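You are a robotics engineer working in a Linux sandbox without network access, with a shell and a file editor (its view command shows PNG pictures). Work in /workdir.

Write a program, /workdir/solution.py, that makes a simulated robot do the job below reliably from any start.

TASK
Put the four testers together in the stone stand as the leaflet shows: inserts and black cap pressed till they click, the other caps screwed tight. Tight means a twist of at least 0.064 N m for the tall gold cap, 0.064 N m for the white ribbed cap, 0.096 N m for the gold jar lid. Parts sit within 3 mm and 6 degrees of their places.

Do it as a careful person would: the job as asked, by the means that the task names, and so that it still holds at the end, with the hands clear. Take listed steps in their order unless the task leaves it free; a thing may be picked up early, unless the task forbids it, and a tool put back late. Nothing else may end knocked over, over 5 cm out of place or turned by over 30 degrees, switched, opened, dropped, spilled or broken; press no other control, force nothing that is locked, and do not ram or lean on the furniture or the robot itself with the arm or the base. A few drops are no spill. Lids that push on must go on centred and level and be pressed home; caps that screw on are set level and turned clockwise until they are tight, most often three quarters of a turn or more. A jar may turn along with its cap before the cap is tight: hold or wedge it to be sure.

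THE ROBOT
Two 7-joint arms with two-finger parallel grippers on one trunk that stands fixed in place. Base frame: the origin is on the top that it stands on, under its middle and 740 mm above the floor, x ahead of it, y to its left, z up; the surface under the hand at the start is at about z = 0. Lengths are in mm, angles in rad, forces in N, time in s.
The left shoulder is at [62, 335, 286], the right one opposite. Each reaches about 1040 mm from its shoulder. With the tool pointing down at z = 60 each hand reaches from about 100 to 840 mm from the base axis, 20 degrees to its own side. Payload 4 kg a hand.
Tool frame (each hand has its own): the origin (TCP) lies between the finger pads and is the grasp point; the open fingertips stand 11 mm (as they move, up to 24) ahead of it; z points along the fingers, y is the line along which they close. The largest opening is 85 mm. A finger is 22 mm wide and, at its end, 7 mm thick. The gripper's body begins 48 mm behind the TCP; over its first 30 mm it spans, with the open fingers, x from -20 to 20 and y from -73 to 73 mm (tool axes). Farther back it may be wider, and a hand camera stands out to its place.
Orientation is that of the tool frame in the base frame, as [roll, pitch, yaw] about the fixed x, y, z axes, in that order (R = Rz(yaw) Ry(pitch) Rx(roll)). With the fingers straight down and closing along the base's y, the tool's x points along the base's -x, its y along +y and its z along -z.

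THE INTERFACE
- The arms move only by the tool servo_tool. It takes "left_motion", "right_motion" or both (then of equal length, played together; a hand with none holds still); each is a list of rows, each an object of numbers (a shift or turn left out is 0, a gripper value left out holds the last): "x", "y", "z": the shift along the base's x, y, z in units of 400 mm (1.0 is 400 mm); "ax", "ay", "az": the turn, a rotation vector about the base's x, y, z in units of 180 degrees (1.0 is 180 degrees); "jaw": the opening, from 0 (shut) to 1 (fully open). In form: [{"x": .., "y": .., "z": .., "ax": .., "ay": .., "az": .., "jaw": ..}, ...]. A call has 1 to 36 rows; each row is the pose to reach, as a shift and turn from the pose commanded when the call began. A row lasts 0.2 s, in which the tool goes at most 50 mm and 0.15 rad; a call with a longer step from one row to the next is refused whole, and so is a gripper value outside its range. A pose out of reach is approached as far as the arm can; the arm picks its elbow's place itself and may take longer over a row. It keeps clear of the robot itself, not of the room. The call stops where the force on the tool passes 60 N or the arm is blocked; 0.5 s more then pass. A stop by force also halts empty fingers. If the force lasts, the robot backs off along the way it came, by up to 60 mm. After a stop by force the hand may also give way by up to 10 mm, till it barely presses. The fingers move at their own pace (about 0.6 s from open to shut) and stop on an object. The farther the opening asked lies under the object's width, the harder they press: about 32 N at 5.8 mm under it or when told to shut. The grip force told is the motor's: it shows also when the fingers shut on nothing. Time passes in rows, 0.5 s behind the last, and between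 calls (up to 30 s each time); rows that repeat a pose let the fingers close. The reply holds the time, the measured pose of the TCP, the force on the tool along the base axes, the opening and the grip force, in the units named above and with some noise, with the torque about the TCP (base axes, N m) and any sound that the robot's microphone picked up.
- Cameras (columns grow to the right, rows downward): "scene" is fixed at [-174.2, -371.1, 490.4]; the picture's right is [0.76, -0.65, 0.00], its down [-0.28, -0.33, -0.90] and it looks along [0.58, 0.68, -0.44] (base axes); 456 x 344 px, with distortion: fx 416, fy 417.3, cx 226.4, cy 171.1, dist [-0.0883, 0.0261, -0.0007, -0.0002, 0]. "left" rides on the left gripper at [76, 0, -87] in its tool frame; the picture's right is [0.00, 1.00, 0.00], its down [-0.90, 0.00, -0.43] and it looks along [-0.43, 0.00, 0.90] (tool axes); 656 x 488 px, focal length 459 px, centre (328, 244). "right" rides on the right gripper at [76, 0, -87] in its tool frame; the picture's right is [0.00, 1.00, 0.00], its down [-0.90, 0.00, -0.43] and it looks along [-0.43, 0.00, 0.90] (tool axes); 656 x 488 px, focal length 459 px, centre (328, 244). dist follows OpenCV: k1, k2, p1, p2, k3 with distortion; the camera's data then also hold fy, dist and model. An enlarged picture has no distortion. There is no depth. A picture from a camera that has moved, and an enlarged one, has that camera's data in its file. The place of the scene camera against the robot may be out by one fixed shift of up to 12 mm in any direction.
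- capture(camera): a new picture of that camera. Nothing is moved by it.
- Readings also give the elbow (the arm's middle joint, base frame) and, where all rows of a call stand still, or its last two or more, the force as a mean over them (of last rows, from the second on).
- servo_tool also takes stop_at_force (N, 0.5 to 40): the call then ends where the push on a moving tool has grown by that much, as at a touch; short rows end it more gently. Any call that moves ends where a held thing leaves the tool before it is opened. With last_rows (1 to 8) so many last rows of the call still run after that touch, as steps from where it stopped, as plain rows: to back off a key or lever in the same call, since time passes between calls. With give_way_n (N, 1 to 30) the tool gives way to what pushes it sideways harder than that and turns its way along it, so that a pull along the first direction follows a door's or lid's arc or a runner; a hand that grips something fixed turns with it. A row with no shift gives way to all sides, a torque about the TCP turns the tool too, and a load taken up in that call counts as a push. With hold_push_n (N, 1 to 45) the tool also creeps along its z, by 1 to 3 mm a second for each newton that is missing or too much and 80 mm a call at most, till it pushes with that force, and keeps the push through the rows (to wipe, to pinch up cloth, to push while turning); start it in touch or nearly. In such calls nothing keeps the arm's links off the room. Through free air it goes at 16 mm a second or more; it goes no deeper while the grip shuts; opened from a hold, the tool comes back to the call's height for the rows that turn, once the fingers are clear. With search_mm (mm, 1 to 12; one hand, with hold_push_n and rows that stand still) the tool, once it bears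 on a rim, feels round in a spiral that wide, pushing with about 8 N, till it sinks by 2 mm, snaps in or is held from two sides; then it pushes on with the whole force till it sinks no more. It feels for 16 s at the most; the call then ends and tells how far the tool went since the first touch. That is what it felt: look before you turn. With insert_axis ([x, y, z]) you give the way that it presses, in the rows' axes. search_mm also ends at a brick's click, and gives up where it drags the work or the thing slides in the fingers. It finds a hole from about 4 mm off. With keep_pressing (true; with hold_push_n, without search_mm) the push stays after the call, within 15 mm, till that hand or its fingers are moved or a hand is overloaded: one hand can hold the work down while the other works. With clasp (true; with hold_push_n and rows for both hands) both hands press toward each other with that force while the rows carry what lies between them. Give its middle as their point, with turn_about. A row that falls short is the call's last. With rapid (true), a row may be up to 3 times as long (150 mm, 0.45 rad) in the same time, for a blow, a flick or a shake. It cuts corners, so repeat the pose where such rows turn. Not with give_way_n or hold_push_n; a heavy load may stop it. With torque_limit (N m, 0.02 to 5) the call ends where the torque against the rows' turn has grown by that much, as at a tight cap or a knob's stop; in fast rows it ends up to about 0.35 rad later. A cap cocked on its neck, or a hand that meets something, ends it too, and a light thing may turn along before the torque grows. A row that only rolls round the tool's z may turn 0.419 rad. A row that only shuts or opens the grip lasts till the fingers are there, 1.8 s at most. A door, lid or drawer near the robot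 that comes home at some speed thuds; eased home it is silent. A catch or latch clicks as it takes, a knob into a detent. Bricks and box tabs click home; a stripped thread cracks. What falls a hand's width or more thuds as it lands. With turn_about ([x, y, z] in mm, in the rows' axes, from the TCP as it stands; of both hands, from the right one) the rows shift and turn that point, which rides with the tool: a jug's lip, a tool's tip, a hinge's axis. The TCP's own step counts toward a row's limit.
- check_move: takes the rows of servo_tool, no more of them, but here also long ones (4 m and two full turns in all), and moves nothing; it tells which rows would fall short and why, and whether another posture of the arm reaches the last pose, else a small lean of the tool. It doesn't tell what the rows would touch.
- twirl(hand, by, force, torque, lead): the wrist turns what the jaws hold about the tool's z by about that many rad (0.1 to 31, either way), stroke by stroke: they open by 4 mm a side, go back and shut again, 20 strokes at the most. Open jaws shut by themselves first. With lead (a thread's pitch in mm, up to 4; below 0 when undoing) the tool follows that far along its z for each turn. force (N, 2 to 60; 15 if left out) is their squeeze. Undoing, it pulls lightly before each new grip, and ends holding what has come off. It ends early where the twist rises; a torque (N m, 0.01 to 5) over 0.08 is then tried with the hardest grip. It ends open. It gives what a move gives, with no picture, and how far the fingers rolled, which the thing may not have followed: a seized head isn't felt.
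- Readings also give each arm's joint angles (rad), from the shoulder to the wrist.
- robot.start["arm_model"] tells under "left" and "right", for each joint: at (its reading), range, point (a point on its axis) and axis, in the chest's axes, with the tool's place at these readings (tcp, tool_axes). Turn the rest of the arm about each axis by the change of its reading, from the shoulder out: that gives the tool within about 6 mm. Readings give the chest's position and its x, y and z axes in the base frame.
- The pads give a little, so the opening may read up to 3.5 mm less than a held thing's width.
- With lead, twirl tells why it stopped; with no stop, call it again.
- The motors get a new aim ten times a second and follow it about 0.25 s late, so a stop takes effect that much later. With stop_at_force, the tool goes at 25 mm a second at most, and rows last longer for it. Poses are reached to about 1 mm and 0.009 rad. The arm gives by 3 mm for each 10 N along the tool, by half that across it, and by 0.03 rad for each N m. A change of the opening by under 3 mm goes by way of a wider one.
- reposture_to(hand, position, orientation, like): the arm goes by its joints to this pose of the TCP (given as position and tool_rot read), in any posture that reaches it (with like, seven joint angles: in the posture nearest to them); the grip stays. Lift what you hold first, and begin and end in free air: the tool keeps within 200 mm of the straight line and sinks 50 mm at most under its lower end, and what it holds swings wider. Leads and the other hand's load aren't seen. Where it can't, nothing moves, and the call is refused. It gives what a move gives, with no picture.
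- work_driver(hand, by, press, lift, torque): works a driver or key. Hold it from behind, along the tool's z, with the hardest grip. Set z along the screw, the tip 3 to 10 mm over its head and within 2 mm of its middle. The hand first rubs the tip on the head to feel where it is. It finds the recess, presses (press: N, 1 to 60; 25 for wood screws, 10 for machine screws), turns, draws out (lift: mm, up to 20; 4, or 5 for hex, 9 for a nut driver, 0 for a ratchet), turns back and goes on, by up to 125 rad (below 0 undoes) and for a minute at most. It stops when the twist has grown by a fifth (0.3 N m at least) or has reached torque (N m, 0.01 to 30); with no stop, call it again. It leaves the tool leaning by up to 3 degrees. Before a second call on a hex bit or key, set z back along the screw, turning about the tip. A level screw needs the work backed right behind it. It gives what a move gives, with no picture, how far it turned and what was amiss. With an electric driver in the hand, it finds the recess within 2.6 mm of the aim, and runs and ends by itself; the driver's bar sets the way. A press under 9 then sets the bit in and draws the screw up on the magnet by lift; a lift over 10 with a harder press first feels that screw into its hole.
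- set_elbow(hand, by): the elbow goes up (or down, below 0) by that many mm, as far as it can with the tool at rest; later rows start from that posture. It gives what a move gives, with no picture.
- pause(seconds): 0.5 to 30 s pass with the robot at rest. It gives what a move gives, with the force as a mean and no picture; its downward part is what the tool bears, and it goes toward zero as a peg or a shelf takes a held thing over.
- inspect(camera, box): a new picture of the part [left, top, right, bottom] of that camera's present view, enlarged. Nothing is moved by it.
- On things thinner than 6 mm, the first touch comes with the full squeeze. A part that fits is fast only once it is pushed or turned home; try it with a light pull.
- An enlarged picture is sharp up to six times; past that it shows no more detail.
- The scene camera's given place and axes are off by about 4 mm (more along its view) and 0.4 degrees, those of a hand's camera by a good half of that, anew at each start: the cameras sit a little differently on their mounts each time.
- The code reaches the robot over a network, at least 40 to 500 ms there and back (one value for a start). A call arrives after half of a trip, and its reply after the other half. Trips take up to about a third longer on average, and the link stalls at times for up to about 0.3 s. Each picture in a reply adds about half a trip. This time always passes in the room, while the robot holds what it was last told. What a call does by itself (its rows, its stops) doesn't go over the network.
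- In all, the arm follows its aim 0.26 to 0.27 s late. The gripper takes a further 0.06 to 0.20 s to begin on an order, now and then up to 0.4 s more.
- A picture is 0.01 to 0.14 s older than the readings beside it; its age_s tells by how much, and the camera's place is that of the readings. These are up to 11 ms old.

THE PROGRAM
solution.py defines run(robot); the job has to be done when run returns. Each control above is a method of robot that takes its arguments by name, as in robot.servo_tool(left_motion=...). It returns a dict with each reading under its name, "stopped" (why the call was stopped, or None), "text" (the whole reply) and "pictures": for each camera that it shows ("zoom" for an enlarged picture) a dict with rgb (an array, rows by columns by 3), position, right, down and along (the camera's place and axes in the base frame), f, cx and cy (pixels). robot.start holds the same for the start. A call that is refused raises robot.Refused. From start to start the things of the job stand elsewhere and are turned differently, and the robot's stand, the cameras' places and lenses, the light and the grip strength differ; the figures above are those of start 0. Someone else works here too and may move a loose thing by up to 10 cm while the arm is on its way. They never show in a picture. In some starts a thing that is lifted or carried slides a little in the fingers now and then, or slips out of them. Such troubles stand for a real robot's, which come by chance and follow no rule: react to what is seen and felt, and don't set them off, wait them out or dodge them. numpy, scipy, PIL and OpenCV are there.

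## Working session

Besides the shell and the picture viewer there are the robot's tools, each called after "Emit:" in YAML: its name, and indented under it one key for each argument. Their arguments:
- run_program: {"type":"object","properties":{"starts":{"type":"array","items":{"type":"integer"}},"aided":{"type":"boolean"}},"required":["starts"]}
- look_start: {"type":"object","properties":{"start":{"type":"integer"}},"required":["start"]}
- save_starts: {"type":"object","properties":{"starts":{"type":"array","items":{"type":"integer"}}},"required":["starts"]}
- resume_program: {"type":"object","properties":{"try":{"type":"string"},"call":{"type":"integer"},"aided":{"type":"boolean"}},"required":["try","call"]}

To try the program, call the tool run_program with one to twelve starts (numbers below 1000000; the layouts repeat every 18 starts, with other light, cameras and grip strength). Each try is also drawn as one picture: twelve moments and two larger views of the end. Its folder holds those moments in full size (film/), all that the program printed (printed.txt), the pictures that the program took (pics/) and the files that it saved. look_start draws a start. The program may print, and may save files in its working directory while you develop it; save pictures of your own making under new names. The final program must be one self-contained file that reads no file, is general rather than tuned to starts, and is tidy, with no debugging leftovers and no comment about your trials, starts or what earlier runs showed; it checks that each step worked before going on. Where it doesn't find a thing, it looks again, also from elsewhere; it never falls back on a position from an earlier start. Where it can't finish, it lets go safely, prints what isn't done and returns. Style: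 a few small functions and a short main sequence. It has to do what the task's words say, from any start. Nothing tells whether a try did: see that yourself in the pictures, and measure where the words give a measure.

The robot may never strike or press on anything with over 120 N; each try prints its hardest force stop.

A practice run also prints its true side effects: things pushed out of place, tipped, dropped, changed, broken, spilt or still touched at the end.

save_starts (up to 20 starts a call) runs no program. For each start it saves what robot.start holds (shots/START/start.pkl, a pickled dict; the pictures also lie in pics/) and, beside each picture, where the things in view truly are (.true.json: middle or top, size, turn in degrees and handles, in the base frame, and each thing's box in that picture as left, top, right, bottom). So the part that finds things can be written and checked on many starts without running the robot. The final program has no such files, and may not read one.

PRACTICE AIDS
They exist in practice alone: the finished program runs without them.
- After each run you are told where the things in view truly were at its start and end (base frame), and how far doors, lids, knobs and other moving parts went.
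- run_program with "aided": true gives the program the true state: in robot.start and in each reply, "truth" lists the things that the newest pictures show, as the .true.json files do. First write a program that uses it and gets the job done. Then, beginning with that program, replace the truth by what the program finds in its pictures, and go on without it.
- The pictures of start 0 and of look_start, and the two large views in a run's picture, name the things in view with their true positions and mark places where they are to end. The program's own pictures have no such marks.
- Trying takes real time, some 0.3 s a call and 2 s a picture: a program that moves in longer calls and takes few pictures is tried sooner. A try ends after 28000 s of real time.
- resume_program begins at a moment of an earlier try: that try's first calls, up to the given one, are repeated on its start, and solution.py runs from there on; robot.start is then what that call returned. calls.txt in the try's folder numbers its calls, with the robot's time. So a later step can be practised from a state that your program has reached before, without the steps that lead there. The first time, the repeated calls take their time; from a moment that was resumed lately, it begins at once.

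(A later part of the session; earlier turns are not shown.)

View /workdir/tmp/m.png

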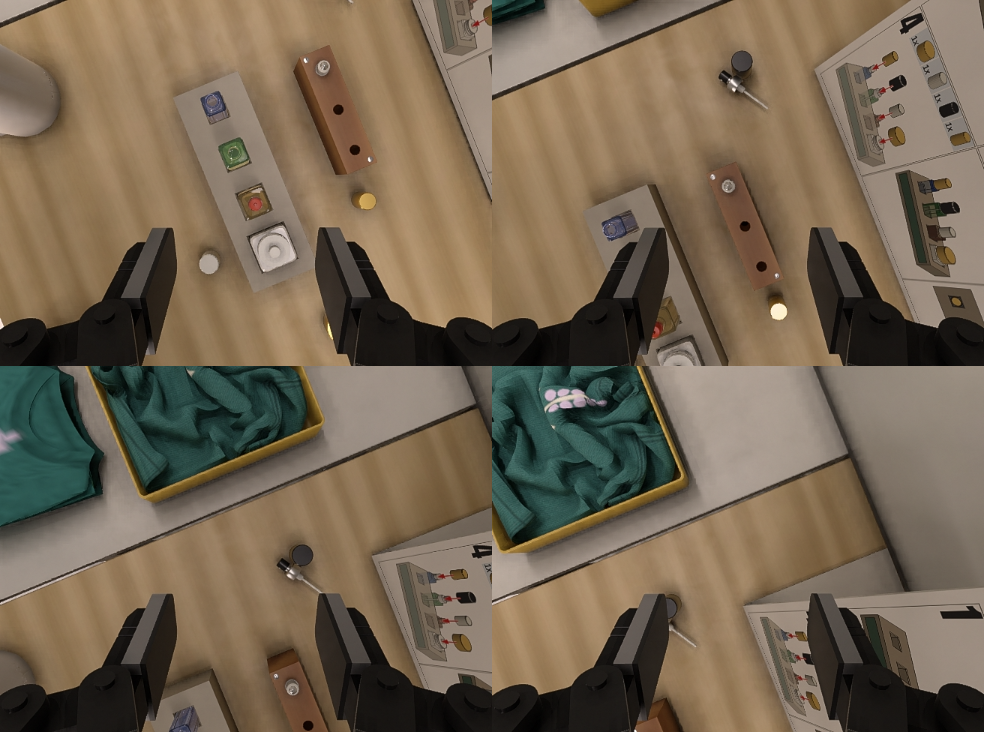

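```bash
cd /workdir; ls; ls dev tmp | head -80; wc -l src/*.py; cat src/a_parts.py
```

```text
dev
pics
runs
shots
solution.py
src
start0
tmp
dev:
base.py
brief.sh
build.py
cal0.py
cal1.py
drop.py
exp1.py
exp2.py
exp3.py
hook.py
kin0.py
layouts.py
lib.py
mont.py
names.py
probe.py
prof.py
rect.py
rect2.py
step.sh
sub.py
t_bare.py
t_bore.py
t_dims.py
t_ex.py
t_ex2.py
t_ex3.py
t_ex4.py
t_ex5.py
t_false.py
t_fit.py
t_fitplug.py
t_hand.py
t_loc.py
t_one.py
t_ortho.py
t_plan.py
t_plan2.py
t_plug.py
t_plug2.py
t_pump.py
t_rec.py
t_rect.py
t_rect2.py
t_ref.py
t_ref2.py
t_up.py
trace.py
vis0.py

tmp:
a.png
b.png
b_red0_1.jpg
b_red0_3.jpg
b_red1_1.jpg
b_red1_3.jpg
b_red2_1.jpg
b_red2_3.jpg
b_red3_1.jpg
b_rol0_1.jpg
b_rol1_1.jpg
b_rol2_1.jpg
b_rol3_1.jpg
cal.pkl
d1.txt
e1.py
e2.py
e3.py
e4.py
e5.py
e6.py
e7.py
e8.py
e9.py
h_20_115.jpg
h_20_133.jpg
h_20_160.jpg
h_20_186.jpg
  268 src/a_parts.py
  144 src/b_vision.py
  159 src/c_arm.py
  258 src/d_room.py
  251 src/e_find.py
  199 src/f_work.py
 1279 total
"""Put the four testers together in the stone stand: bottles, then inserts, then caps.

Things are found by laying their outlines over the hand cameras' pictures.
Poses are 4 x 4 matrices in the base frame; lengths are in mm, angles in rad.
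"""
from contextlib import contextmanager, nullcontext, suppress
from dataclasses import dataclass
from functools import lru_cache
from itertools import product

import cv2
import numpy as np
from numpy import pi
from scipy.ndimage import distance_transform_edt
from scipy.optimize import least_squares
from scipy.spatial.transform import Rotation


class Trouble(Exception):
    """A step didn't work out."""


# ---------------------------------------------------------------- poses

def pose(at=(0, 0, 0), yaw=0.0, pitch=0.0):
    cy, sy, cp, sp = np.cos(yaw), np.sin(yaw), np.cos(pitch), np.sin(pitch)
    return np.array([[cy * cp, -sy, cy * sp, at[0]], [sy * cp, cy, sy * sp, at[1]],
                     [-sp, 0, cp, at[2]], [0, 0, 0, 1]])


def nudge(step):
    """The pose for a small shift and turn; the turn is given as mm at 50 mm from its axis."""
    result = pose(step[:3])
    result[:3, :3] = cv2.Rodrigues(np.asarray(step[3:], float) / 50)[0]
    return result


def apply(where, points):
    return np.asarray(points, float) @ where[:3, :3].T + where[:3, 3]


def difference(start, end):
    """The shift and the rotation vector that lead from one pose to another."""
    return (end - start)[:3, 3], Rotation.from_matrix(end[:3, :3] @ start[:3, :3].T).as_rotvec()


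def between(start, end, share):
    shift, turn = difference(start, end)
    result = pose(share * shift) + start - np.eye(4)
    result[:3, :3] = Rotation.from_rotvec(share * turn).as_matrix() @ start[:3, :3]
    return result


def raised(start, by):
    return pose((0, 0, by)) @ start


def turned(start, angle, about):
    """The pose turned round the vertical through a point."""
    return pose(about, angle) @ pose(-np.asarray(about)) @ start


def grid(xs, ys):
    return np.stack(np.meshgrid(xs, ys, [0.0]), -1)[:, :, 0]


def patch(reach, step):
    """Level shifts on a square grid round zero."""
    ticks = np.arange(-reach, reach + step / 2, step)
    return grid(ticks, ticks).reshape(-1, 3)


inverse, norm = np.linalg.inv, np.linalg.norm


# ---------------------------------------------------------------- the kit

@dataclass(frozen=True)
class Shape:
    """A thing as rings round its z axis, from the foot up, and what the hand may do with it."""
    name: str
    rings: tuple                    # (height, radius) when round, (height, half x, half y) when square
    marks: tuple = ()               # further edges on its faces: (y, ring)
    tint: tuple = ()                # against the table: lighter, redder, greener
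    width: float = 0.0              # between the fingers
    hold: float = 0.0               # the height down to which the fingertips may come
    tilts: tuple = (0, 90, 180)     # the degrees by which it's tipped when it's at rest

    @property
    def height(self):
        return self.rings[-1][0]

    @property
    def square(self):
        return len(self.rings[0]) == 3


def bottle(name, tint, half, shoulder, height, hold, neck=6.5, bore=5.6):
    rings = ((0, half, half), (shoulder, half, half), (shoulder + 2.1, half - 1.7, half - 1.7),
             (shoulder + 4, neck), (height, neck))
    return Shape(name, rings, ((0, (height, bore)),), tint, 2 * half, hold)


def cap(name, tint, radius, height, hold, bore):
    rings = (0, radius), (height - 1.2, radius), (height, radius - 1)
    return Shape(name, rings, ((0, (0, bore)), (0, (0, bore + 0.8))), tint, 2 * radius, hold)


def plug(name, tint, radius, top, tilts):
    rings = (0, 3.9), (1.4, 5), (7.1, 5), (7.1, 7.3), (8.3, 7.3), (8.3, radius), (16.3, radius), *top
    return Shape(name, rings, (), tint, 2 * radius, 9, tilts)


def pocket(half):
    return (38, half + 0.5, half + 0.5), (40, half + 1.9, half + 1.9)


WHITE, GOLD = (0.25, -0.29, -0.05), (0, 0.35, 0.14)
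JAR = bottle("cream jar", (0, -0.27, -0.05), 21, 25.7, 36.8, 18.5, neck=16.5, bore=14.7)
OIL = bottle("oil bottle", (-0.5, 0.27, 0.08), 15, 37.3, 51, 21)
SPRAY = bottle("spray bottle", (-0.43, -0.11, 0.24), 13, 52.5, 66.5, 30)
ROLL_ON = bottle("roll-on bottle", (-0.37, -0.5, -0.13), 11, 48.7, 63, 28)
INNER_LID = Shape("inner lid", ((0, 14.5), (2.5, 14.5), (2.5, 17.1), (4, 17.1), (4, 6), (13, 6)),
                  (), WHITE, 12, 6, (0, 143, 180))
DRIPPER = plug("red dripper", (-0.65, 0.7, -0.35), 6.1, ((16.4, 1.7), (20.3, 1.2)), (0, 68, 100, 139, 180))
BALL = plug("roller ball", (-0.08, -0.24, -0.04), 6.5, ((18.3, 4.5), (21.3, 1)), (0, 68, 96, 180))
PUMP = Shape("spray pump", ((0, 1.2), (36, 1.2), (36, 2.9), (43.8, 4.1), (43.8, 9.6), (55.6, 9.6), (55.6, 4.6),
                            (58.8, 4.6), (58.8, 6), (70.6, 6)), (), (-0.07, -0.17, -0.03), 19.2, 40, (90,))
JAR_LID = cap("gold jar lid", GOLD, 20.8, 21, 5, 17.9)
WHITE_CAP = cap("white ribbed cap", WHITE, 11.5, 27, 8, 9)
BLACK_CAP = cap("black cap", (-0.9, -0.27, -0.06), 12.5, 31, 10, 9.8)
GOLD_CAP = cap("tall gold cap", GOLD, 10.4, 29.3, 8, 7.9)

POCKETS = {JAR: -80, OIL: -24, SPRAY: 32, ROLL_ON: 88}      # along the stand
STAND = Shape("stand", ((0, 39.8, 119.8), (40, 39.8, 119.8)),
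              tuple((y, ring) for part, y in POCKETS.items() for ring in pocket(part.width / 2)), tilts=(0,))
RACK = Shape("rack", ((0, 17.8, 69.8), (50, 17.8, 69.8)), ((0, (50, 5.5)),), (-0.35, 0.17, -0.06), tilts=(0,))
PLUGS, IN_RACK = (DRIPPER, BALL), 43        # they stand in its holes at that height


@dataclass(frozen=True)
class Step:
    """A part, the tester it belongs to, and the heights of its foot as it meets that, rests on it and is home."""
    part: Shape
    tester: Shape
    meets: float
    rests: float
    home: float
    twist: float = 0.0      # N m to screw it on with; the other inserts and caps are pressed


STEPS = [Step(part, part, 40, 24, 24) for part in POCKETS] + [
    Step(INNER_LID, JAR, 61, 58.3, 57.3), Step(DRIPPER, OIL, 75, 69, 68),
    Step(PUMP, SPRAY, 91, 38.5, 37.5), Step(BALL, ROLL_ON, 87, 81, 80),
    Step(JAR_LID, JAR, 62, 55.7, 52.5, 0.2), Step(WHITE_CAP, OIL, 85, 68.3, 64.5, 0.15),
    Step(BLACK_CAP, SPRAY, 109, 81.8, 80.4), Step(GOLD_CAP, ROLL_ON, 98, 80.1, 76.5, 0.15)]
STEP_OF = {step.part: step for step in STEPS}


def middle(shape, where):
    return apply(where, (0, 0, shape.height / 2))


def span(shape):
    """The radius of a ball round a thing."""
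    return max(norm((ring[0] - shape.height / 2, *ring[1:])) for ring in shape.rings)


def resting(shape, tilt, yaw=0.0, spot=(0, 0, 0)):
    """The pose of a thing that rests on a spot, tipped by so many degrees."""
    pitch = np.radians(tilt)
    lowest = min((ring[0] - shape.height / 2) * np.cos(pitch) - ring[1] * np.sin(pitch) for ring in shape.rings)
    return raised(pose(spot, yaw, pitch), -lowest) @ pose((0, 0, -shape.height / 2))


def headings(shape, tilt):
    """The turns round the vertical in which a resting thing looks different."""
    every = np.arange(0, 2 * pi, min(0.14, 4 / span(shape)))
    if tilt % 180 or shape in (STAND, RACK):
        return every
    return every[every < pi / 2] if shape.square else [0]


def ring_points(ring, y=0.0):
    """Points along a ring, and its direction at each."""
    if len(ring) == 2:
        angle = np.linspace(0, 2 * pi, max(8, int(ring[1] * 3)), endpoint=False)
        flat = ring[1] * np.exp(1j * angle)
        along = 1j * np.exp(1j * angle)
    else:
        sides = [(np.linspace(4 - a, a - 4, min(int(a), 30)) + 1j * b) * 1j ** k
                 for k, (a, b) in enumerate([ring[1:], ring[:0:-1]] * 2)]
        flat = np.concatenate(sides)
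        along = np.concatenate([np.full(len(side), 1j ** k) for k, side in enumerate(sides)])
    zero = np.zeros(len(flat))
    return np.c_[flat.real, flat.imag + y, zero + ring[0]], np.c_[along.real, along.imag, zero]


def flank_points(low, high, eye):
    """The two lines in which the wall between two rings ends, as seen from the eye."""
    sight = complex(*eye[:2])
    if len(high) == 2:
        spread = np.arccos(min(1.0, high[1] / max(abs(sight), 1e-6)))
        ends = [[ring[1] * np.exp(1j * (np.angle(sight) + side * spread)) for ring in (low, high)]
                for side in (-1, 1)]
    else:
        corners = np.array([complex(a * (high[1] - 1.2), b * (high[2] - 1.2)) for a, b in product((-1, 1), repeat=2)])
        bearing = np.angle((sight - corners) * sight.conjugate())
        ends = [[corners[i]] * 2 for i in (bearing.argmin(), bearing.argmax())]
    count = int((high[0] - low[0]) / 2)
    for a, b in ends:
        a, b = np.array([a.real, a.imag, low[0]]), np.array([b.real, b.imag, high[0]])
        yield np.linspace(a, b, count + 2)[1:-1], np.tile((b - a) / norm(b - a), (count, 1))


def inside(shape, points):
    heights = np.array([ring[0] for ring in shape.rings])
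    x, y, z = np.moveaxis(points, -1, 0)
    size_x, size_y, boxy = (np.interp(z, heights, column) for column in
                            zip(*[(ring[1], ring[-1], len(ring) == 3) for ring in shape.rings]))
    in_box = (abs(x) < size_x - 0.2) & (abs(y) < size_y - 0.2) & (abs(x) + abs(y) < size_x + size_y - 2.5)
    in_ring = np.hypot(x, y) < size_x - 0.2
    return (z > heights[0] + 0.1) & (z < heights[-1] - 0.1) & np.where(boxy > 0.5, in_box, in_ring)


def distance(shape, where, points):
    """How far points lie outside a thing."""
    x, y, z = np.moveaxis(apply(inverse(where), points), -1, 0)
    result = np.inf
    for low, high in zip(shape.rings, shape.rings[1:]):
        if high[0] > low[0]:
            across = (np.hypot((abs(x) - low[1]).clip(0), (abs(y) - low[2]).clip(0)) if len(low) == 3
                      else (np.hypot(x, y) - low[1]).clip(0))
            result = np.minimum(result, np.hypot(across, np.maximum(low[0] - z, z - high[0]).clip(0)))
    return result


@lru_cache(None)
def ring_edges(shape):
    return [ring_points(ring) for ring in shape.rings] + [ring_points(ring, y) for y, ring in shape.marks]


def hull(shape, where):
    return apply(where, np.vstack([points for points, _ in ring_edges(shape)]))


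def footing(shape, where):
    """The spot under a thing's middle on which it rests."""
    return np.r_[middle(shape, where)[:2], hull(shape, where)[:, 2].min()]


def outline(shape, where, eye, things):
    """The edges of a thing that the eye sees past the other things: points and directions, in its own frame."""
    eye = apply(inverse(where), eye)
    edges = list(ring_edges(shape))
    for low, high in zip(shape.rings, shape.rings[1:]):
        if high[0] - low[0] >= 4:
            edges += flank_points(low, high, eye)
    points, along = (np.vstack(column) for column in zip(*edges))
    sight = (eye - points) / norm(eye - points, axis=1, keepdims=True)
    rays = points[:, None] + np.geomspace(0.5, 110, 30)[:, None] * sight[:, None]
    shown = ~inside(shape, rays).any(1) & (abs((sight * along).sum(1)) < 0.93)
    for other, there in things.items():
        if other is not shape and distance(other, there, where[:3, 3]) < 60:
            shown &= ~inside(other, apply(inverse(there) @ where, rays)).any(1)
    return points[shown], along[shown]
```

```bash
cd /workdir; cat src/b_vision.py src/c_arm.py
```

```text
# ---------------------------------------------------------------- pictures

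LENS = pose((75.7, 0, -86.9), 0, -0.4445) @ pose(yaw=pi / 2)    # a hand's camera in its tool frame
FOCAL, CENTRE = 458.9, np.array([328, 244])


def sample(image, pixels):
    shape = pixels.shape[:-1] + image.shape[2:]
    if not pixels.size:
        return np.zeros(shape)
    flat = pixels.reshape(-1, pixels.shape[-2], 2).astype(np.float32)
    return cv2.remap(image, flat, None, cv2.INTER_LINEAR).reshape(shape)


class View:
    """A picture, the place of its camera, and how strongly and which way edges run at each pixel."""

    def __init__(self, picture, tool, lens):
        self.tool, self.camera, self.things = tool, tool @ lens, {}
        self.focal, self.centre = picture["f"], np.array([picture["cx"], picture["cy"]]) - 0.5
        self.colour = cv2.GaussianBlur(np.log(picture["rgb"].astype(np.float32) + 15), (0, 0), 0.8)
        gx, gy = (cv2.Scharr(self.colour, -1, *order) / 32 for order in ((1, 0), (0, 1)))
        energy = (gx * gx + gy * gy).sum(2)
        self.slope = np.dstack([(gx * gx - gy * gy).sum(2), (2 * gx * gy).sum(2)])
        self.edges = self.slope / (energy + 8 * np.median(energy) + 1e-4)[..., None]
        self.free = np.ones(energy.shape, np.float32)

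    @property
    def eye(self):
        return self.camera[:3, 3]

    def project(self, points):
        local = (points - self.eye) @ self.camera[:3, :3]
        return local[..., :2] / np.maximum(local[..., 2:], 1) * self.focal + self.centre

    def leave_out(self, points):
        """Pay no heed to what lies within the points' outline."""
        border = cv2.convexHull(self.project(points).clip(-9000, 9000).astype(np.int32))
        cv2.fillConvexPoly(self.free, border, 0)
        cv2.polylines(self.free, [border], True, 0, 5)
        self.edges *= self.free[..., None]

    def shows(self, points):
        return sample(self.free, self.project(points)) > 0.99

    def tints(self, points):
        """The colours at some points: lightness, red over blue, and green over both."""
        return sample(self.colour, self.project(points)) @ np.array([[2, 6, -3], [2, 0, 6], [2, -6, -3]]) / 6

    def scale(self, point):
        """Pixels to the mm."""
        return self.focal / max(1, (point - self.eye) @ self.camera[:3, 2])

    def trace(self, where, points, along):
        """An outline's pixels, its normals there, and the edge pattern that those ask for."""
        pixels = self.project(apply(where, points))
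        run = self.project(apply(where, points + 0.1 * along)) - pixels
        nx, ny = run[:, 1] / norm(run, axis=1), -run[:, 0] / norm(run, axis=1)
        return pixels, np.c_[nx, ny], np.c_[nx * nx - ny * ny, 2 * nx * ny]

    def nearest_edges(self, pixels, normals, pattern, reach):
        """How far along each normal the most likely edge lies, and how clear it is."""
        steps = np.linspace(-reach, reach, 2 * int(2 * reach) + 3)
        line = pixels[:, None] + steps[:, None] * normals[:, None]
        slope, clear = ((sample(field, line) * pattern[:, None]).sum(2).clip(0) for field in (self.slope, self.edges))
        left, here, right = np.sqrt([slope[:, :-2], slope[:, 1:-1], slope[:, 2:]])
        merit = (here > left) * (here >= right) * clear[:, 1:-1] * np.exp(-1.5 * (steps[1:-1] / reach) ** 2)
        offset = steps[1:-1] + (steps[1] - steps[0]) * (right - left) / (4 * here - 2 * left - 2 * right + 1e-9)
        best = np.arange(len(pixels)), merit.argmax(1)
        return offset[best].clip(-reach, reach), merit[best]


def support(views, shape, where):
    """How many points of a thing's outline the pictures bear out, and how many they should show."""
    borne = shown = 0
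    for view in views:
        pixels, _, pattern = view.trace(where, *outline(shape, where, view.eye, view.things))
        borne += (sample(view.edges, pixels) * pattern).sum()
        shown += max(sample(view.free, pixels).sum(), 0.6 * len(pixels), 20)
    return borne, shown


def match(views, shape, where):
    return np.divide(*support(views, shape, where))


def sweep(views, shape, guesses, shifts, step):
    """The best of the poses that come of shifting some guesses over a grid with that step."""
    fields = [cv2.GaussianBlur(view.edges, (0, 0), 0.4 * step * view.scale(guesses[0][:3, 3])) for view in views]
    found = []
    for where in guesses:
        score = 0
        for view, field in zip(views, fields):
            points, along = outline(shape, where, view.eye, view.things)
            pattern = view.trace(where, points, along)[2]
            edges = sample(field, view.project(apply(where, points) + shifts[:, None]))
            score += (edges * pattern).sum((1, 2)) / max(len(points), 20)
        found.append((score.max(), pose(shifts[score.argmax()]) @ where))
    return max(found, key=lambda item: item[0])[1]


LEVEL = (5, 5, 0.01, 0.01, 0.01, 5)


def refine(views, shape, where, doubt=LEVEL, axes=np.eye(4), reaches=(1, 0.7, 0.5, 0.4, 0.3)):
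    """Draw an outline onto the pictures' edges; doubt tells how free each shift and turn is."""
    pivot = pose(middle(shape, where)) @ (axes * (np.arange(4) < 3) + np.diag([0, 0, 0, 1]))
    held, total, stiffness = inverse(pivot) @ where, np.zeros(6), (0.3 / np.array(doubt)) ** 2
    for reach in reaches:
        rows = []
        for view in views:
            scale = view.scale(pivot[:3, 3])
            points, along = outline(shape, where, view.eye, view.things)
            pixels, normals, pattern = view.trace(where, points, along)
            offset, merit = view.nearest_edges(pixels, normals, pattern, max(1.5, reach * scale))
            moved = [view.project(apply(pivot @ nudge(total + step) @ held, points)) for step in 0.01 * np.eye(6)]
            rows.append(np.c_[100 * ((moved - pixels) * normals).sum(2).T / scale, offset / scale, merit])
        rows, step = np.vstack(rows), np.zeros(6)
        slopes, offset, merit = rows[:, :6], rows[:, 6], rows[:, 7]
        for _ in range(6):
            weighted = slopes.T * merit / (1 + ((offset - slopes @ step) / (0.3 * reach)) ** 2)
            step = np.linalg.solve(weighted @ slopes + np.diag(stiffness), weighted @ offset - stiffness * total)
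        total += step
        where = pivot @ nudge(total) @ held
    return where


def settle(views, shape, guess, reach, turns):
    """The pose that fits best when a guess may shift by reach, and turn till its ends move by turns, in mm."""
    turns *= shape.square or abs(guess[2, 2]) < 0.9
    guesses = [turned(guess, turn / span(shape), middle(shape, guess)) for turn in range(-turns, turns + 1)]
    return refine(views, shape, sweep(views, shape, guesses, patch(reach, 0.5), 0.5))


def likeness(before, after, shape, where):
    """How well the edges of a held thing agree in two pictures, leaving out those that a slide runs along."""
    area = np.zeros_like(before.free)
    pixels = before.project(apply(where, outline(shape, where, before.eye, {})[0]))
    cv2.fillConvexPoly(area, cv2.convexHull(pixels.astype(np.int32)), 1)
    a, b = (area * (norm(view.edges, axis=2) - view.edges[..., 0]) for view in (before, after))
    a, b = (area * (edges - cv2.GaussianBlur(edges, (0, 0), 5)) for edges in (a, b))
    return (a * b).sum() / np.sqrt((a * a).sum() * (b * b).sum() + 1e-9)


# ---------------------------------------------------------------- the arm

UPPER_ARM, FOREARM, HAND, WIDE = 420.8, 314.3, 309.5, 85
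HALF_TURN = np.diag([-1.0, -1, 1])


def tip(opening):
    """How far the fingertips stand ahead of the TCP."""
    return np.sqrt(57.5 ** 2 - (opening / 2 - 5.5) ** 2) - 33


def finger(opening, side):
    """Points on one finger and its links, in the tool frame."""
    y, z = opening / 2, tip(opening)
    profile = ((y, z), (y + 7, z), (y + 14, z - 9), (y + 15, z - 27), (y + 34, z - 47), (y, z - 37),
               (y + 8, -48), (72, -72))
    return np.array([(x, side * y, z) for x in (-11, 0, 11) for y, z in profile])


def hand_balls(opening):
    """The hand as balls: x, y, z and radius, in the tool frame."""
    body = [(0, 0, -68, 22), (0, 0, -100, 45), (0, 0, -150, 46), (0, 0, -200, 48), (0, 0, -255, 50), (0, 0, -HAND, 58),
            (-40, 0, -100, 26), (50, 0, -105, 26), (84, 0, -102, 28), (0, 55, -85, 20), (0, -55, -85, 20)]
    points = np.vstack([finger(opening, -1), finger(opening, 1)])
    return np.vstack([np.c_[points, np.zeros(len(points))], body])


class Arm:
    """One arm with its gripper and camera."""

    def __init__(self, robot, side):
        self.robot, self.side, self.lens = robot, side, LENS
        self.sign = 1 if side == "left" else -1
        self.shoulder, self.rest = np.array([(60, 330 * self.sign, 286), (240, 440 * self.sign, 470)])
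        self.senses = np.array([-self.sign, 1, 1, 1, self.sign, 1, self.sign])
        self.read(robot.start)
        self.aim, self.sight_error = self.tool, 7.0
        self.clicked, self.screwed = False, 0.0         # in the present step

    def read(self, reply):
        position, angles, self.joints, self.opening, self.squeeze = (
            np.array(reply[f"{self.side}_{key}"], float)
            for key in ("position", "tool_rot", "joint angles", "grip_width", "finger_force"))
        self.tool = pose(position)
        self.tool[:3, :3] = Rotation.from_euler("xyz", angles).as_matrix()

    def command(self, control, **arguments):
        """Use one of the robot's controls, and tell why it stopped early, if it did."""
        try:
            reply = getattr(self.robot, control)(**arguments)
        except self.robot.Refused as refusal:
            raise Trouble(f"{control} was refused: {refusal}") from refusal
        self.read(reply)
        self.clicked |= "snap" in str(reply.get("heard"))
        return reply["stopped"]

    def postures(self, tools):
        """The joint angles for each tool pose, with the elbow up, and the room left to their limits and the mast."""
        wrist = tools[:, :3, 3] - HAND * tools[:, :3, 2] - self.shoulder
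        x, y, z = wrist.T
        swing = np.arctan2(y, x)
        elbow = np.arccos(np.clip((norm(wrist, axis=1) ** 2 - UPPER_ARM ** 2 - FOREARM ** 2)
                                  / (2 * UPPER_ARM * FOREARM), -1, 1))
        lift = np.arctan2(np.hypot(x, y), z) - np.arctan2(FOREARM * np.sin(elbow), UPPER_ARM + FOREARM * np.cos(elbow))
        rest = Rotation.from_euler("ZY", np.c_[swing, lift + elbow]).inv().as_matrix() @ tools[:, :3, :3] @ HALF_TURN
        twist, bend = np.arctan2(rest[:, 1, 2], rest[:, 0, 2]), np.arccos(rest[:, 2, 2].clip(-1, 1))
        roll = np.arctan2(rest[:, 2, 1], -rest[:, 2, 0])
        room = np.min([2 - abs(self.sign * swing - 0.4), elbow - 0.3, 3 * (2.5 - elbow), 2.9 - abs(twist),
                       bend - 0.2, 1.98 - bend, 2.9 - abs(roll)], axis=0)
        return np.c_[swing, lift, 0 * lift, elbow, twist, bend, roll] * self.senses, room

    def tool_at(self, joints):
        swing, lift, _, elbow, twist, bend, roll = joints * self.senses
        return (pose(self.shoulder, swing, lift) @ pose((0, 0, UPPER_ARM), 0, elbow)
                @ pose((0, 0, FOREARM), twist, bend) @ pose((0, 0, HAND), roll + pi))

    def follow(self, tools, opening=None, **guards):
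        """Pass through the tool poses, one to a row; tell whether a guard ended the move."""
        rows = []
        for tool in tools:
            shift, turn = difference(self.aim, tool)
            rows.append(dict(zip(("x", "y", "z", "ax", "ay", "az"), np.r_[shift / 400, turn / pi].tolist())))
            if opening is not None:
                rows[-1]["jaw"] = float(np.clip(opening / WIDE, 0, 1))
        stopped = self.command("servo_tool", **{f"{self.side}_motion": rows}, **guards)
        self.aim = self.tool if stopped or "hold_push_n" in guards else tools[-1]
        if stopped and not guards:
            raise Trouble(f"the hand was stopped: {stopped}")
        return bool(stopped)

    def move(self, target, step=35.0, opening=None, **guards):
        """Go in a straight line, by so many mm to a row."""
        shift, turn = difference(self.aim, target)
        count = min(36, int(max(norm(shift) / step, norm(turn) / 0.13)) + 1)
        return self.follow([between(self.aim, target, (i + 1) / count) for i in range(count)], opening, **guards)

    def lower(self, depth, force, step=2.0):
        """Go straight down, but no farther than till something pushes back with the force."""
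        start = self.aim
        touched = self.move(raised(start, -depth), step, stop_at_force=force)
        if touched:
            self.aim = raised(start, self.tool[2, 3] - start[2, 3])
        return touched

    def route(self, start, end, count):
        """Some poses between two others, evenly spaced by the joints and raised where the hand would sink."""
        tools = map(self.tool_at, np.linspace(*self.postures(np.array([start, end]))[0], count + 2)[1:-1])
        heights = np.linspace(start[2, 3], end[2, 3], count + 2)[1:-1]
        return [raised(tool, max(0, height - tool[2, 3])) for tool, height in zip(tools, heights)]

    def swing_to(self, target):
        """Go to a pose by the joints, a wide swing in several pieces, and a piece that's refused in halves."""
        sweeps = abs(self.postures(target[None])[0][0] - self.joints)
        way, refusals = self.route(self.aim, target, int(sweeps[:6].max() / 0.8)) + [target], 0
        while way:
            try:
                stopped = self.command("reposture_to", hand=self.side, position=way[0][:3, 3].tolist(),
                                       orientation=Rotation.from_matrix(way[0][:3, :3]).as_euler("xyz").tolist(),
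                                       like=self.postures(way[0][None])[0][0].tolist())
            except Trouble:
                way, refusals = self.route(self.aim, way[0], 1) + way, refusals + 1
                if refusals > 3:
                    raise
                continue
            self.aim = self.tool if stopped else way.pop(0)
            if stopped:
                raise Trouble(f"the arm didn't get to its place ({stopped})")

    def park(self):
        """Take the hand up beside its own shoulder, unless it's there."""
        tools = np.array([pose(self.rest, yaw, pi) for yaw in np.arange(0, 2 * pi, 0.3)])
        if norm(self.aim[:3, 3] - self.rest) > 20:
            self.move(raised(self.aim, max(0, 330 - self.aim[2, 3])))
            joints, room = self.postures(tools)
            self.swing_to(tools[(abs(joints - self.joints).max(1) + 9 * (room < 0.05)).argmin()])

    def grip(self, opening):
        self.follow([self.aim], opening)

    def sees(self, point, radius):
        x, y, z = apply(inverse(self.tool @ self.lens), point)
        return z > 0 and ((np.abs([x, y]) + radius) * FOCAL / z < CENTRE).all()

    def look(self, point=None, radius=None):
        """A view from the hand's camera, enlarged round a point if one is given, with the fingers left out."""
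        if point is None:
            picture = self.robot.capture(camera=self.side)["pictures"][self.side]
        else:
            local = apply(inverse(self.tool @ self.lens), point)
            half = CENTRE * np.clip(radius * FOCAL / local[2] / CENTRE[1], 1 / 6, 1)
            centre = np.clip(local[:2] / local[2] * FOCAL + CENTRE, half, 2 * CENTRE - half)
            box = np.r_[centre - half, centre + half].round().astype(int).tolist()
            picture = self.robot.inspect(camera=self.side, box=box)["pictures"]["zoom"]
        view = View(picture, self.tool, self.lens)
        for side in (-1, 1):
            view.leave_out(apply(self.tool, finger(self.opening, side)))
        return view
```

```bash
cd /workdir; cat src/d_room.py
```

```text
# ---------------------------------------------------------------- where the hand may go

ROBOT = [(Shape("arm base", ((0, 55), (200, 55), (200, 85), (370, 85))), pose((60, y, 0))) for y in (-330, 330)] + [
    (Shape("mast foot", ((0, 52), (85, 52))), pose()),
    (Shape("mast bracket", ((0, 95, 27), (25, 95, 27))), pose((-25, 0, 85))),
    (Shape("mast", ((0, 25), (700, 25))), pose((0, 0, 100), 0, -0.26))]
PARKED_HAND = Shape("parked hand", ((-20, 115), (150, 115), (150, 70), (400, 70)))
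PARKED_ARM = Shape("parked arm", ((80, 120), (550, 120)))
LEANS = np.radians([0] + [side * lean for lean in (8, 16, *range(25, 136, 10)) for side in (1, -1)])
BACK = pose((0, 0, -95))        # from a grasp to the place from which the part is looked at
PLAY = 10                       # by which the fingers open wider than a part


def spread(poses, points):
    return np.einsum("nij,kj->nki", poses[:, :3, :3], points) + poses[:, None, :3, 3]


def grasp(part, lean):
    """A tool pose in a part's own frame; a plug or a knob is so small that leaning pads take it near a corner."""
    if part in PLUGS and 0.5 < abs(lean) < 1:
        height, contact = part.hold + 1, (np.sign(lean) * (11 - 4.5 / np.cos(lean)), 0, 0)
    elif part is INNER_LID and abs(lean) > 0.2:
        height, contact = part.hold - 0.5 + 2 * abs(np.sin(lean)), (-np.sign(lean) * 9, 0, 0)
    else:
        height, contact = part.hold + 7 * np.cos(lean) + 11 * abs(np.sin(lean)), (0, 0, 7)
    return pose((0, 0, height), 0, pi - lean) @ pose(contact) @ pose((0, 0, -tip(part.width)))


@lru_cache(None)
def grasps(part):
    """All of a part's grasps, by lean and by turn (clockwise from above)."""
    turns = -np.arange(0, 2 * pi, pi / 2 if part.square else pi / 12)
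    return np.array([[pose(yaw=turn) @ grasp(part, lean) for turn in turns] for lean in LEANS])


def gape(part):
    """An opening that takes a part whichever way it's turned."""
    return min(WIDE, 2 * span(part) + 6)


def touch(part, held):
    """For each pose in the hand, along how many mm the pads bear on a part."""
    heights = [ring[0] for ring in part.rings if ring[1] == part.width / 2]
    lines = [(0, 0)] + list(product((-6, 6), repeat=2)) * part.square
    x, _, z = np.array([spread(held, [(*line, up) for up in np.arange(heights[0], heights[-1])]) for line in lines]).T
    return ((abs(x) < 10) & (z < tip(part.width) - 1.5) & (z > tip(part.width) - 36)).any(2).sum(0)


def kept_over(floor, tools, opening):
    """The tool poses, each raised as far as it takes for the fingers to stay over a floor."""
    lowest = spread(tools, np.vstack([finger(opening, -1), finger(opening, 1)]))[..., 2].min(1)
    return tools + (floor - lowest).clip(0)[:, None, None] * (pose((0, 0, 1)) - pose())


@dataclass
class Move:
    """The arm that moves a part, its tool poses as it picks it up and puts it down, and where the part is then."""
    arm: Arm
    pick: np.ndarray
    put: np.ndarray         # None for a mere pinch
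    place: np.ndarray


class Table:
    """Where the table has been seen bare; whatever else covers it counts as clutter."""
    cells = grid(np.arange(-400, 1000, 5), np.arange(-800, 1200, 5))

    def __init__(self):
        self.tint, self.bare = None, np.zeros(self.cells.shape[:2], np.uint8)
        self.margins = np.full(self.bare.shape, 99, np.float32)

    def update(self, views, things):
        for view in views:
            odd = cv2.blur((view.tints(self.cells) - self.tint) / (0.7, 0.2, 0.05), (2, 2))
            plain = view.shows(self.cells) & (norm(odd, axis=2) < 1)
            self.bare |= cv2.morphologyEx(plain.astype(np.uint8), cv2.MORPH_OPEN, np.ones((4, 4)))
        for shape, where in things:
            self.bare |= distance(shape, where, self.cells + (0, 0, max(5, where[2, 3]))) < 20
        bare = cv2.morphologyEx(self.bare, cv2.MORPH_CLOSE, np.ones((3, 3)))
        self.margins = np.float32(5 * (distance_transform_edt(bare) - distance_transform_edt(1 - bare)))

    def gaps(self, points):
        """How far points lie from the clutter, which is taken to rise from 130 mm at its edge to 280 mm."""
        margin, z = sample(self.margins, (points - self.cells[0, 0])[..., :2] / 5), points[..., 2]
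        return np.max([margin, 0.7 * (margin + z - 130), z - 280], axis=0)


class Room:
    """Where the things are, and what it costs an arm to put its hand among them."""

    def __init__(self, robot):
        self.arm, self.idle, self.table = Arm(robot, "left"), Arm(robot, "right"), Table()
        self.places, self.lost = {}, {}
        self.goals, self.unlucky = [], []       # where the hand went in this attempt, and in those that kept failing

    def things(self, without=None):
        return ROBOT + [thing for thing in self.places.items() if thing[0] is not without]

    def lose(self, part):
        """Stop relying on a part's place, but keep it as the one to search from."""
        if part in self.places:
            self.lost[part] = self.places.pop(part)

    def seat(self, part):
        step = STEP_OF[part]
        return self.places[STAND] @ pose((0, POCKETS[step.tester], step.rests))

    def seated(self, part, where):
        return norm(middle(part, where) - middle(part, self.seat(part))) < 3 and where[2, 2] > 0.99

    @contextmanager
    def other_arm(self):
        self.arm, self.idle = self.idle, self.arm
        try:
            yield
        finally:
            self.arm, self.idle = self.idle, self.arm

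    def gaps(self, tools, opening, without=None):
        """How far the hand stays from each thing, the table and last the clutter, at each tool pose."""
        balls = hand_balls(opening)
        points = spread(tools, balls[:, :3])
        parked = [(PARKED_HAND, pose(self.idle.rest)), (PARKED_ARM, pose(self.idle.shoulder))]
        gaps = [distance(*thing, points) for thing in self.things(without) + parked]
        return (np.array(gaps + [points[..., 2], self.table.gaps(points)]) - balls[:, 3]).min(2)

    def hidden(self, tools, point, without=None):
        """Whether something stands between the camera and a point, at each tool pose."""
        sight = np.linspace(point, (tools @ self.arm.lens)[:, :3, 3], 24)[2:14]
        return np.any([distance(*thing, sight) < 4 for thing in self.things(without)], axis=(0, 1))

    def cost(self, tools, opening, without=None, so_far=0.0):
        """What speaks against each tool pose: tight places, joints near their limits, and failures near it."""
        room = self.arm.postures(tools)[1]
        cost = so_far + np.where(room > 0, np.exp(-room.clip(0) / 0.1), np.inf)
        for goal in self.unlucky:
            apart = tools - goal
            cost += 2 * (norm(apart[:, :2, 3], axis=1) < 30) * (norm(apart[:, :3, :3], axis=(1, 2)) < 0.5)
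        left = cost < np.inf
        if left.any():
            gaps = self.gaps(tools[left], opening, without)
            tight = np.where(gaps > 0, 3 * np.exp(-abs(gaps) / 6), 3 - gaps / 2).sum(0)
            cost[left] += np.where(gaps[:-1].min(0) > 1, tight, np.inf)
        return cost

    def reach_cost(self, part, where, tools, opening, cost):
        """The cost of looking at a part, going to each tool pose round it, and going up from there."""
        for way in (tools, tools @ between(pose(), BACK, 0.3), tools @ BACK, raised(tools, 60)):
            cost = self.cost(way, opening, part, cost)
        left = cost < np.inf
        for way in (tools, tools @ BACK):
            cost[left] += 3 * self.hidden(way[left], middle(part, where), part)
        return cost

    def holds(self, part, where, floor=2.0):
        """The tool poses that hold a part where it is, with the fingers over a floor, and the cost of each."""
        tools = kept_over(floor, where @ grasps(part).reshape(-1, 4, 4), part.width + PLAY)
        slope, bearing = np.arccos(-tools[:, 2, 2].clip(-1, 1)), touch(part, inverse(tools) @ where)
        cost = np.where((slope < 1.2) & (abs(tools[:, 2, 1]) < 0.27) & (bearing >= 3),
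                        4 * slope ** 2 + 8 * abs(tools[:, 2, 1]) + 6 / bearing.clip(1), np.inf)
        cost = self.reach_cost(part, where, tools, part.width + PLAY, cost)
        return tools.reshape(len(LEANS), -1, 4, 4), cost.reshape(len(LEANS), -1)

    def free_spots(self, part, near):
        """Places on the bare table, well in reach, where a part may be put down for a new grasp."""
        spots = grid(np.arange(150, 500, 20), np.arange(-200, 700, 20) * self.arm.sign).reshape(-1, 3)
        room = np.min([distance(*thing, spots) for thing in self.things(part)] + [self.table.gaps(spots)], axis=0)
        reach, way = (norm((spots - point)[:, :2], axis=1) for point in (self.arm.shoulder, near[:3, 3]))
        merit = np.minimum(room, 110) - 0.2 * abs(reach - 400) - 0.05 * way - 1000 * (room < 55)
        for _ in range(3):
            spot = spots[merit.argmax()]
            if merit.max() < -500:
                return
            merit[norm(spots - spot, axis=1) < 100] = -np.inf
            yield spot

    def link(self, part, start, end):
        """The cheapest move from one pose of a part to another with the same grasp, and its cost."""
        (picks, pick_cost), (puts, put_cost) = self.holds(part, start), self.holds(part, end)
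        total = pick_cost.min(1) + put_cost.min(1) - 0.5 * np.sin(LEANS)
        lean = total.argmin()
        pick, put = picks[lean, pick_cost[lean].argmin()], puts[lean, put_cost[lean].argmin()]
        return total[lean], Move(self.arm, pick, put, end)

    def pinch(self, part):
        """The cheapest move that takes a part anyhow, and its cost; it tips an upturned inner lid the right way."""
        where = self.places[part]
        upturned = part is INNER_LID and where[2, 2] < 0
        ways = product(np.arange(0, 2 * pi, pi / 12), [-0.55, -0.75] if upturned else LEANS[:9], (-7, 0, 7))
        tools = [pose(middle(part, where), yaw, pi - lean) @ pose((shift, 0, -15)) for yaw, lean, shift in ways]
        tools = kept_over(footing(part, where)[2] + 2, np.array(tools), part.width)
        tipped = tools @ pose(pitch=-1.25 * upturned) @ inverse(tools) @ where
        x, _, z = spread(inverse(tools), [middle(part, where)])[:, 0].T
        cost = np.where((abs(x) < 9) & (z < tip(part.width)), abs(x) / 3 + z - 30 * tipped[:, 2, 2], np.inf)
        cost = self.reach_cost(part, where, tools, gape(part), cost)
        return cost.min(), Move(self.arm, tools[cost.argmin()], None, tipped[cost.argmin()])

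    def either_arm(self, option, *arguments):
        """What an option comes to for the working arm, or for the other one where that's much cheaper."""
        cost, move = option(*arguments)
        if cost > 20:
            with self.other_arm():
                other_cost, other_move = option(*arguments)
            if other_cost + 17 < cost:
                return other_cost + 17, other_move
        return cost, move

    def plan(self, part):
        """The cheapest next move that brings a part to its seat, if need be by way of a spot on the table."""
        start, seat = self.places[part], self.seat(part)
        plans = [self.link(part, start, seat)]
        stops = [resting(part, tilt, yaw, spot) for spot in self.free_spots(part, start)
                 for tilt in part.tilts if tilt < 120 for yaw in np.arange(8 if tilt else 1) * pi / 4]
        for stop in stops if plans[0][0] > 20 else ():
            onward = self.link(part, stop, seat)[0]
            if onward < np.inf:
                cost, move = self.either_arm(self.link, part, start, stop)
                plans.append((cost + onward + 3, move))
        cost, move = min(plans, key=lambda plan: plan[0])
        if cost == np.inf:
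            cost, move = self.either_arm(self.pinch, part)
        if cost == np.inf:
            raise Trouble("there is no room for the hand")
        return move

    def clearance(self, ends):
        """How far the hand stays from everything on a swing between two poses, counted up to 15 mm."""
        way = np.array(self.arm.route(*ends, 15))
        in_reach = self.arm.postures(np.vstack([way[4:], ends[1:]]))[1].min() > 0
        return min(15, self.gaps(raised(way, -20), WIDE).min()) - 1000 * (not in_reach)

    def travel(self, target):
        """Take the hand to a pose, over the tops of the things."""
        arm = self.arm
        self.goals.append(target)
        self.idle.park()
        heights = np.clip(max(arm.aim[2, 3], target[2, 3]), 190, 320), 250, 320, 190, 150
        ends = max((np.array([raised(tool, max(0, height - tool[2, 3])) for tool in (arm.aim, target)])
                    for height in heights), key=self.clearance)
        if ends[0, 2, 3] > arm.aim[2, 3] + 10:
            arm.move(ends[0])
        arm.swing_to(ends[1])
        guard = {"stop_at_force": 5} if self.gaps(target[None], WIDE).min() < 10 else {}
        if ends[1, 2, 3] > target[2, 3] and arm.move(target, 25, **guard):
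            raise Trouble("the hand met something")

    def face(self, point, offset, yaws=np.arange(0, 2 * pi, pi / 8), in_sight=False):
        """Take the hand to where it has an offset to a point, as upright as it can be."""
        arm, slopes = self.arm, LEANS[:11]
        tools = np.array([pose(point, yaw, pi - slope) @ offset for yaw in yaws for slope in slopes])
        cost = 6 * np.tile(slopes, len(yaws)) ** 2 + 0.3 * abs(arm.postures(tools)[0] - arm.joints).max(1)
        cost = self.cost(tools, WIDE, None, np.where(self.gaps(tools, WIDE)[-1] > 0, cost, np.inf))
        cost += 6 * in_sight * self.hidden(tools, point)
        if cost.min() == np.inf:
            raise Trouble("a place is out of the hand's sight")
        self.travel(tools[cost.argmin()])
```

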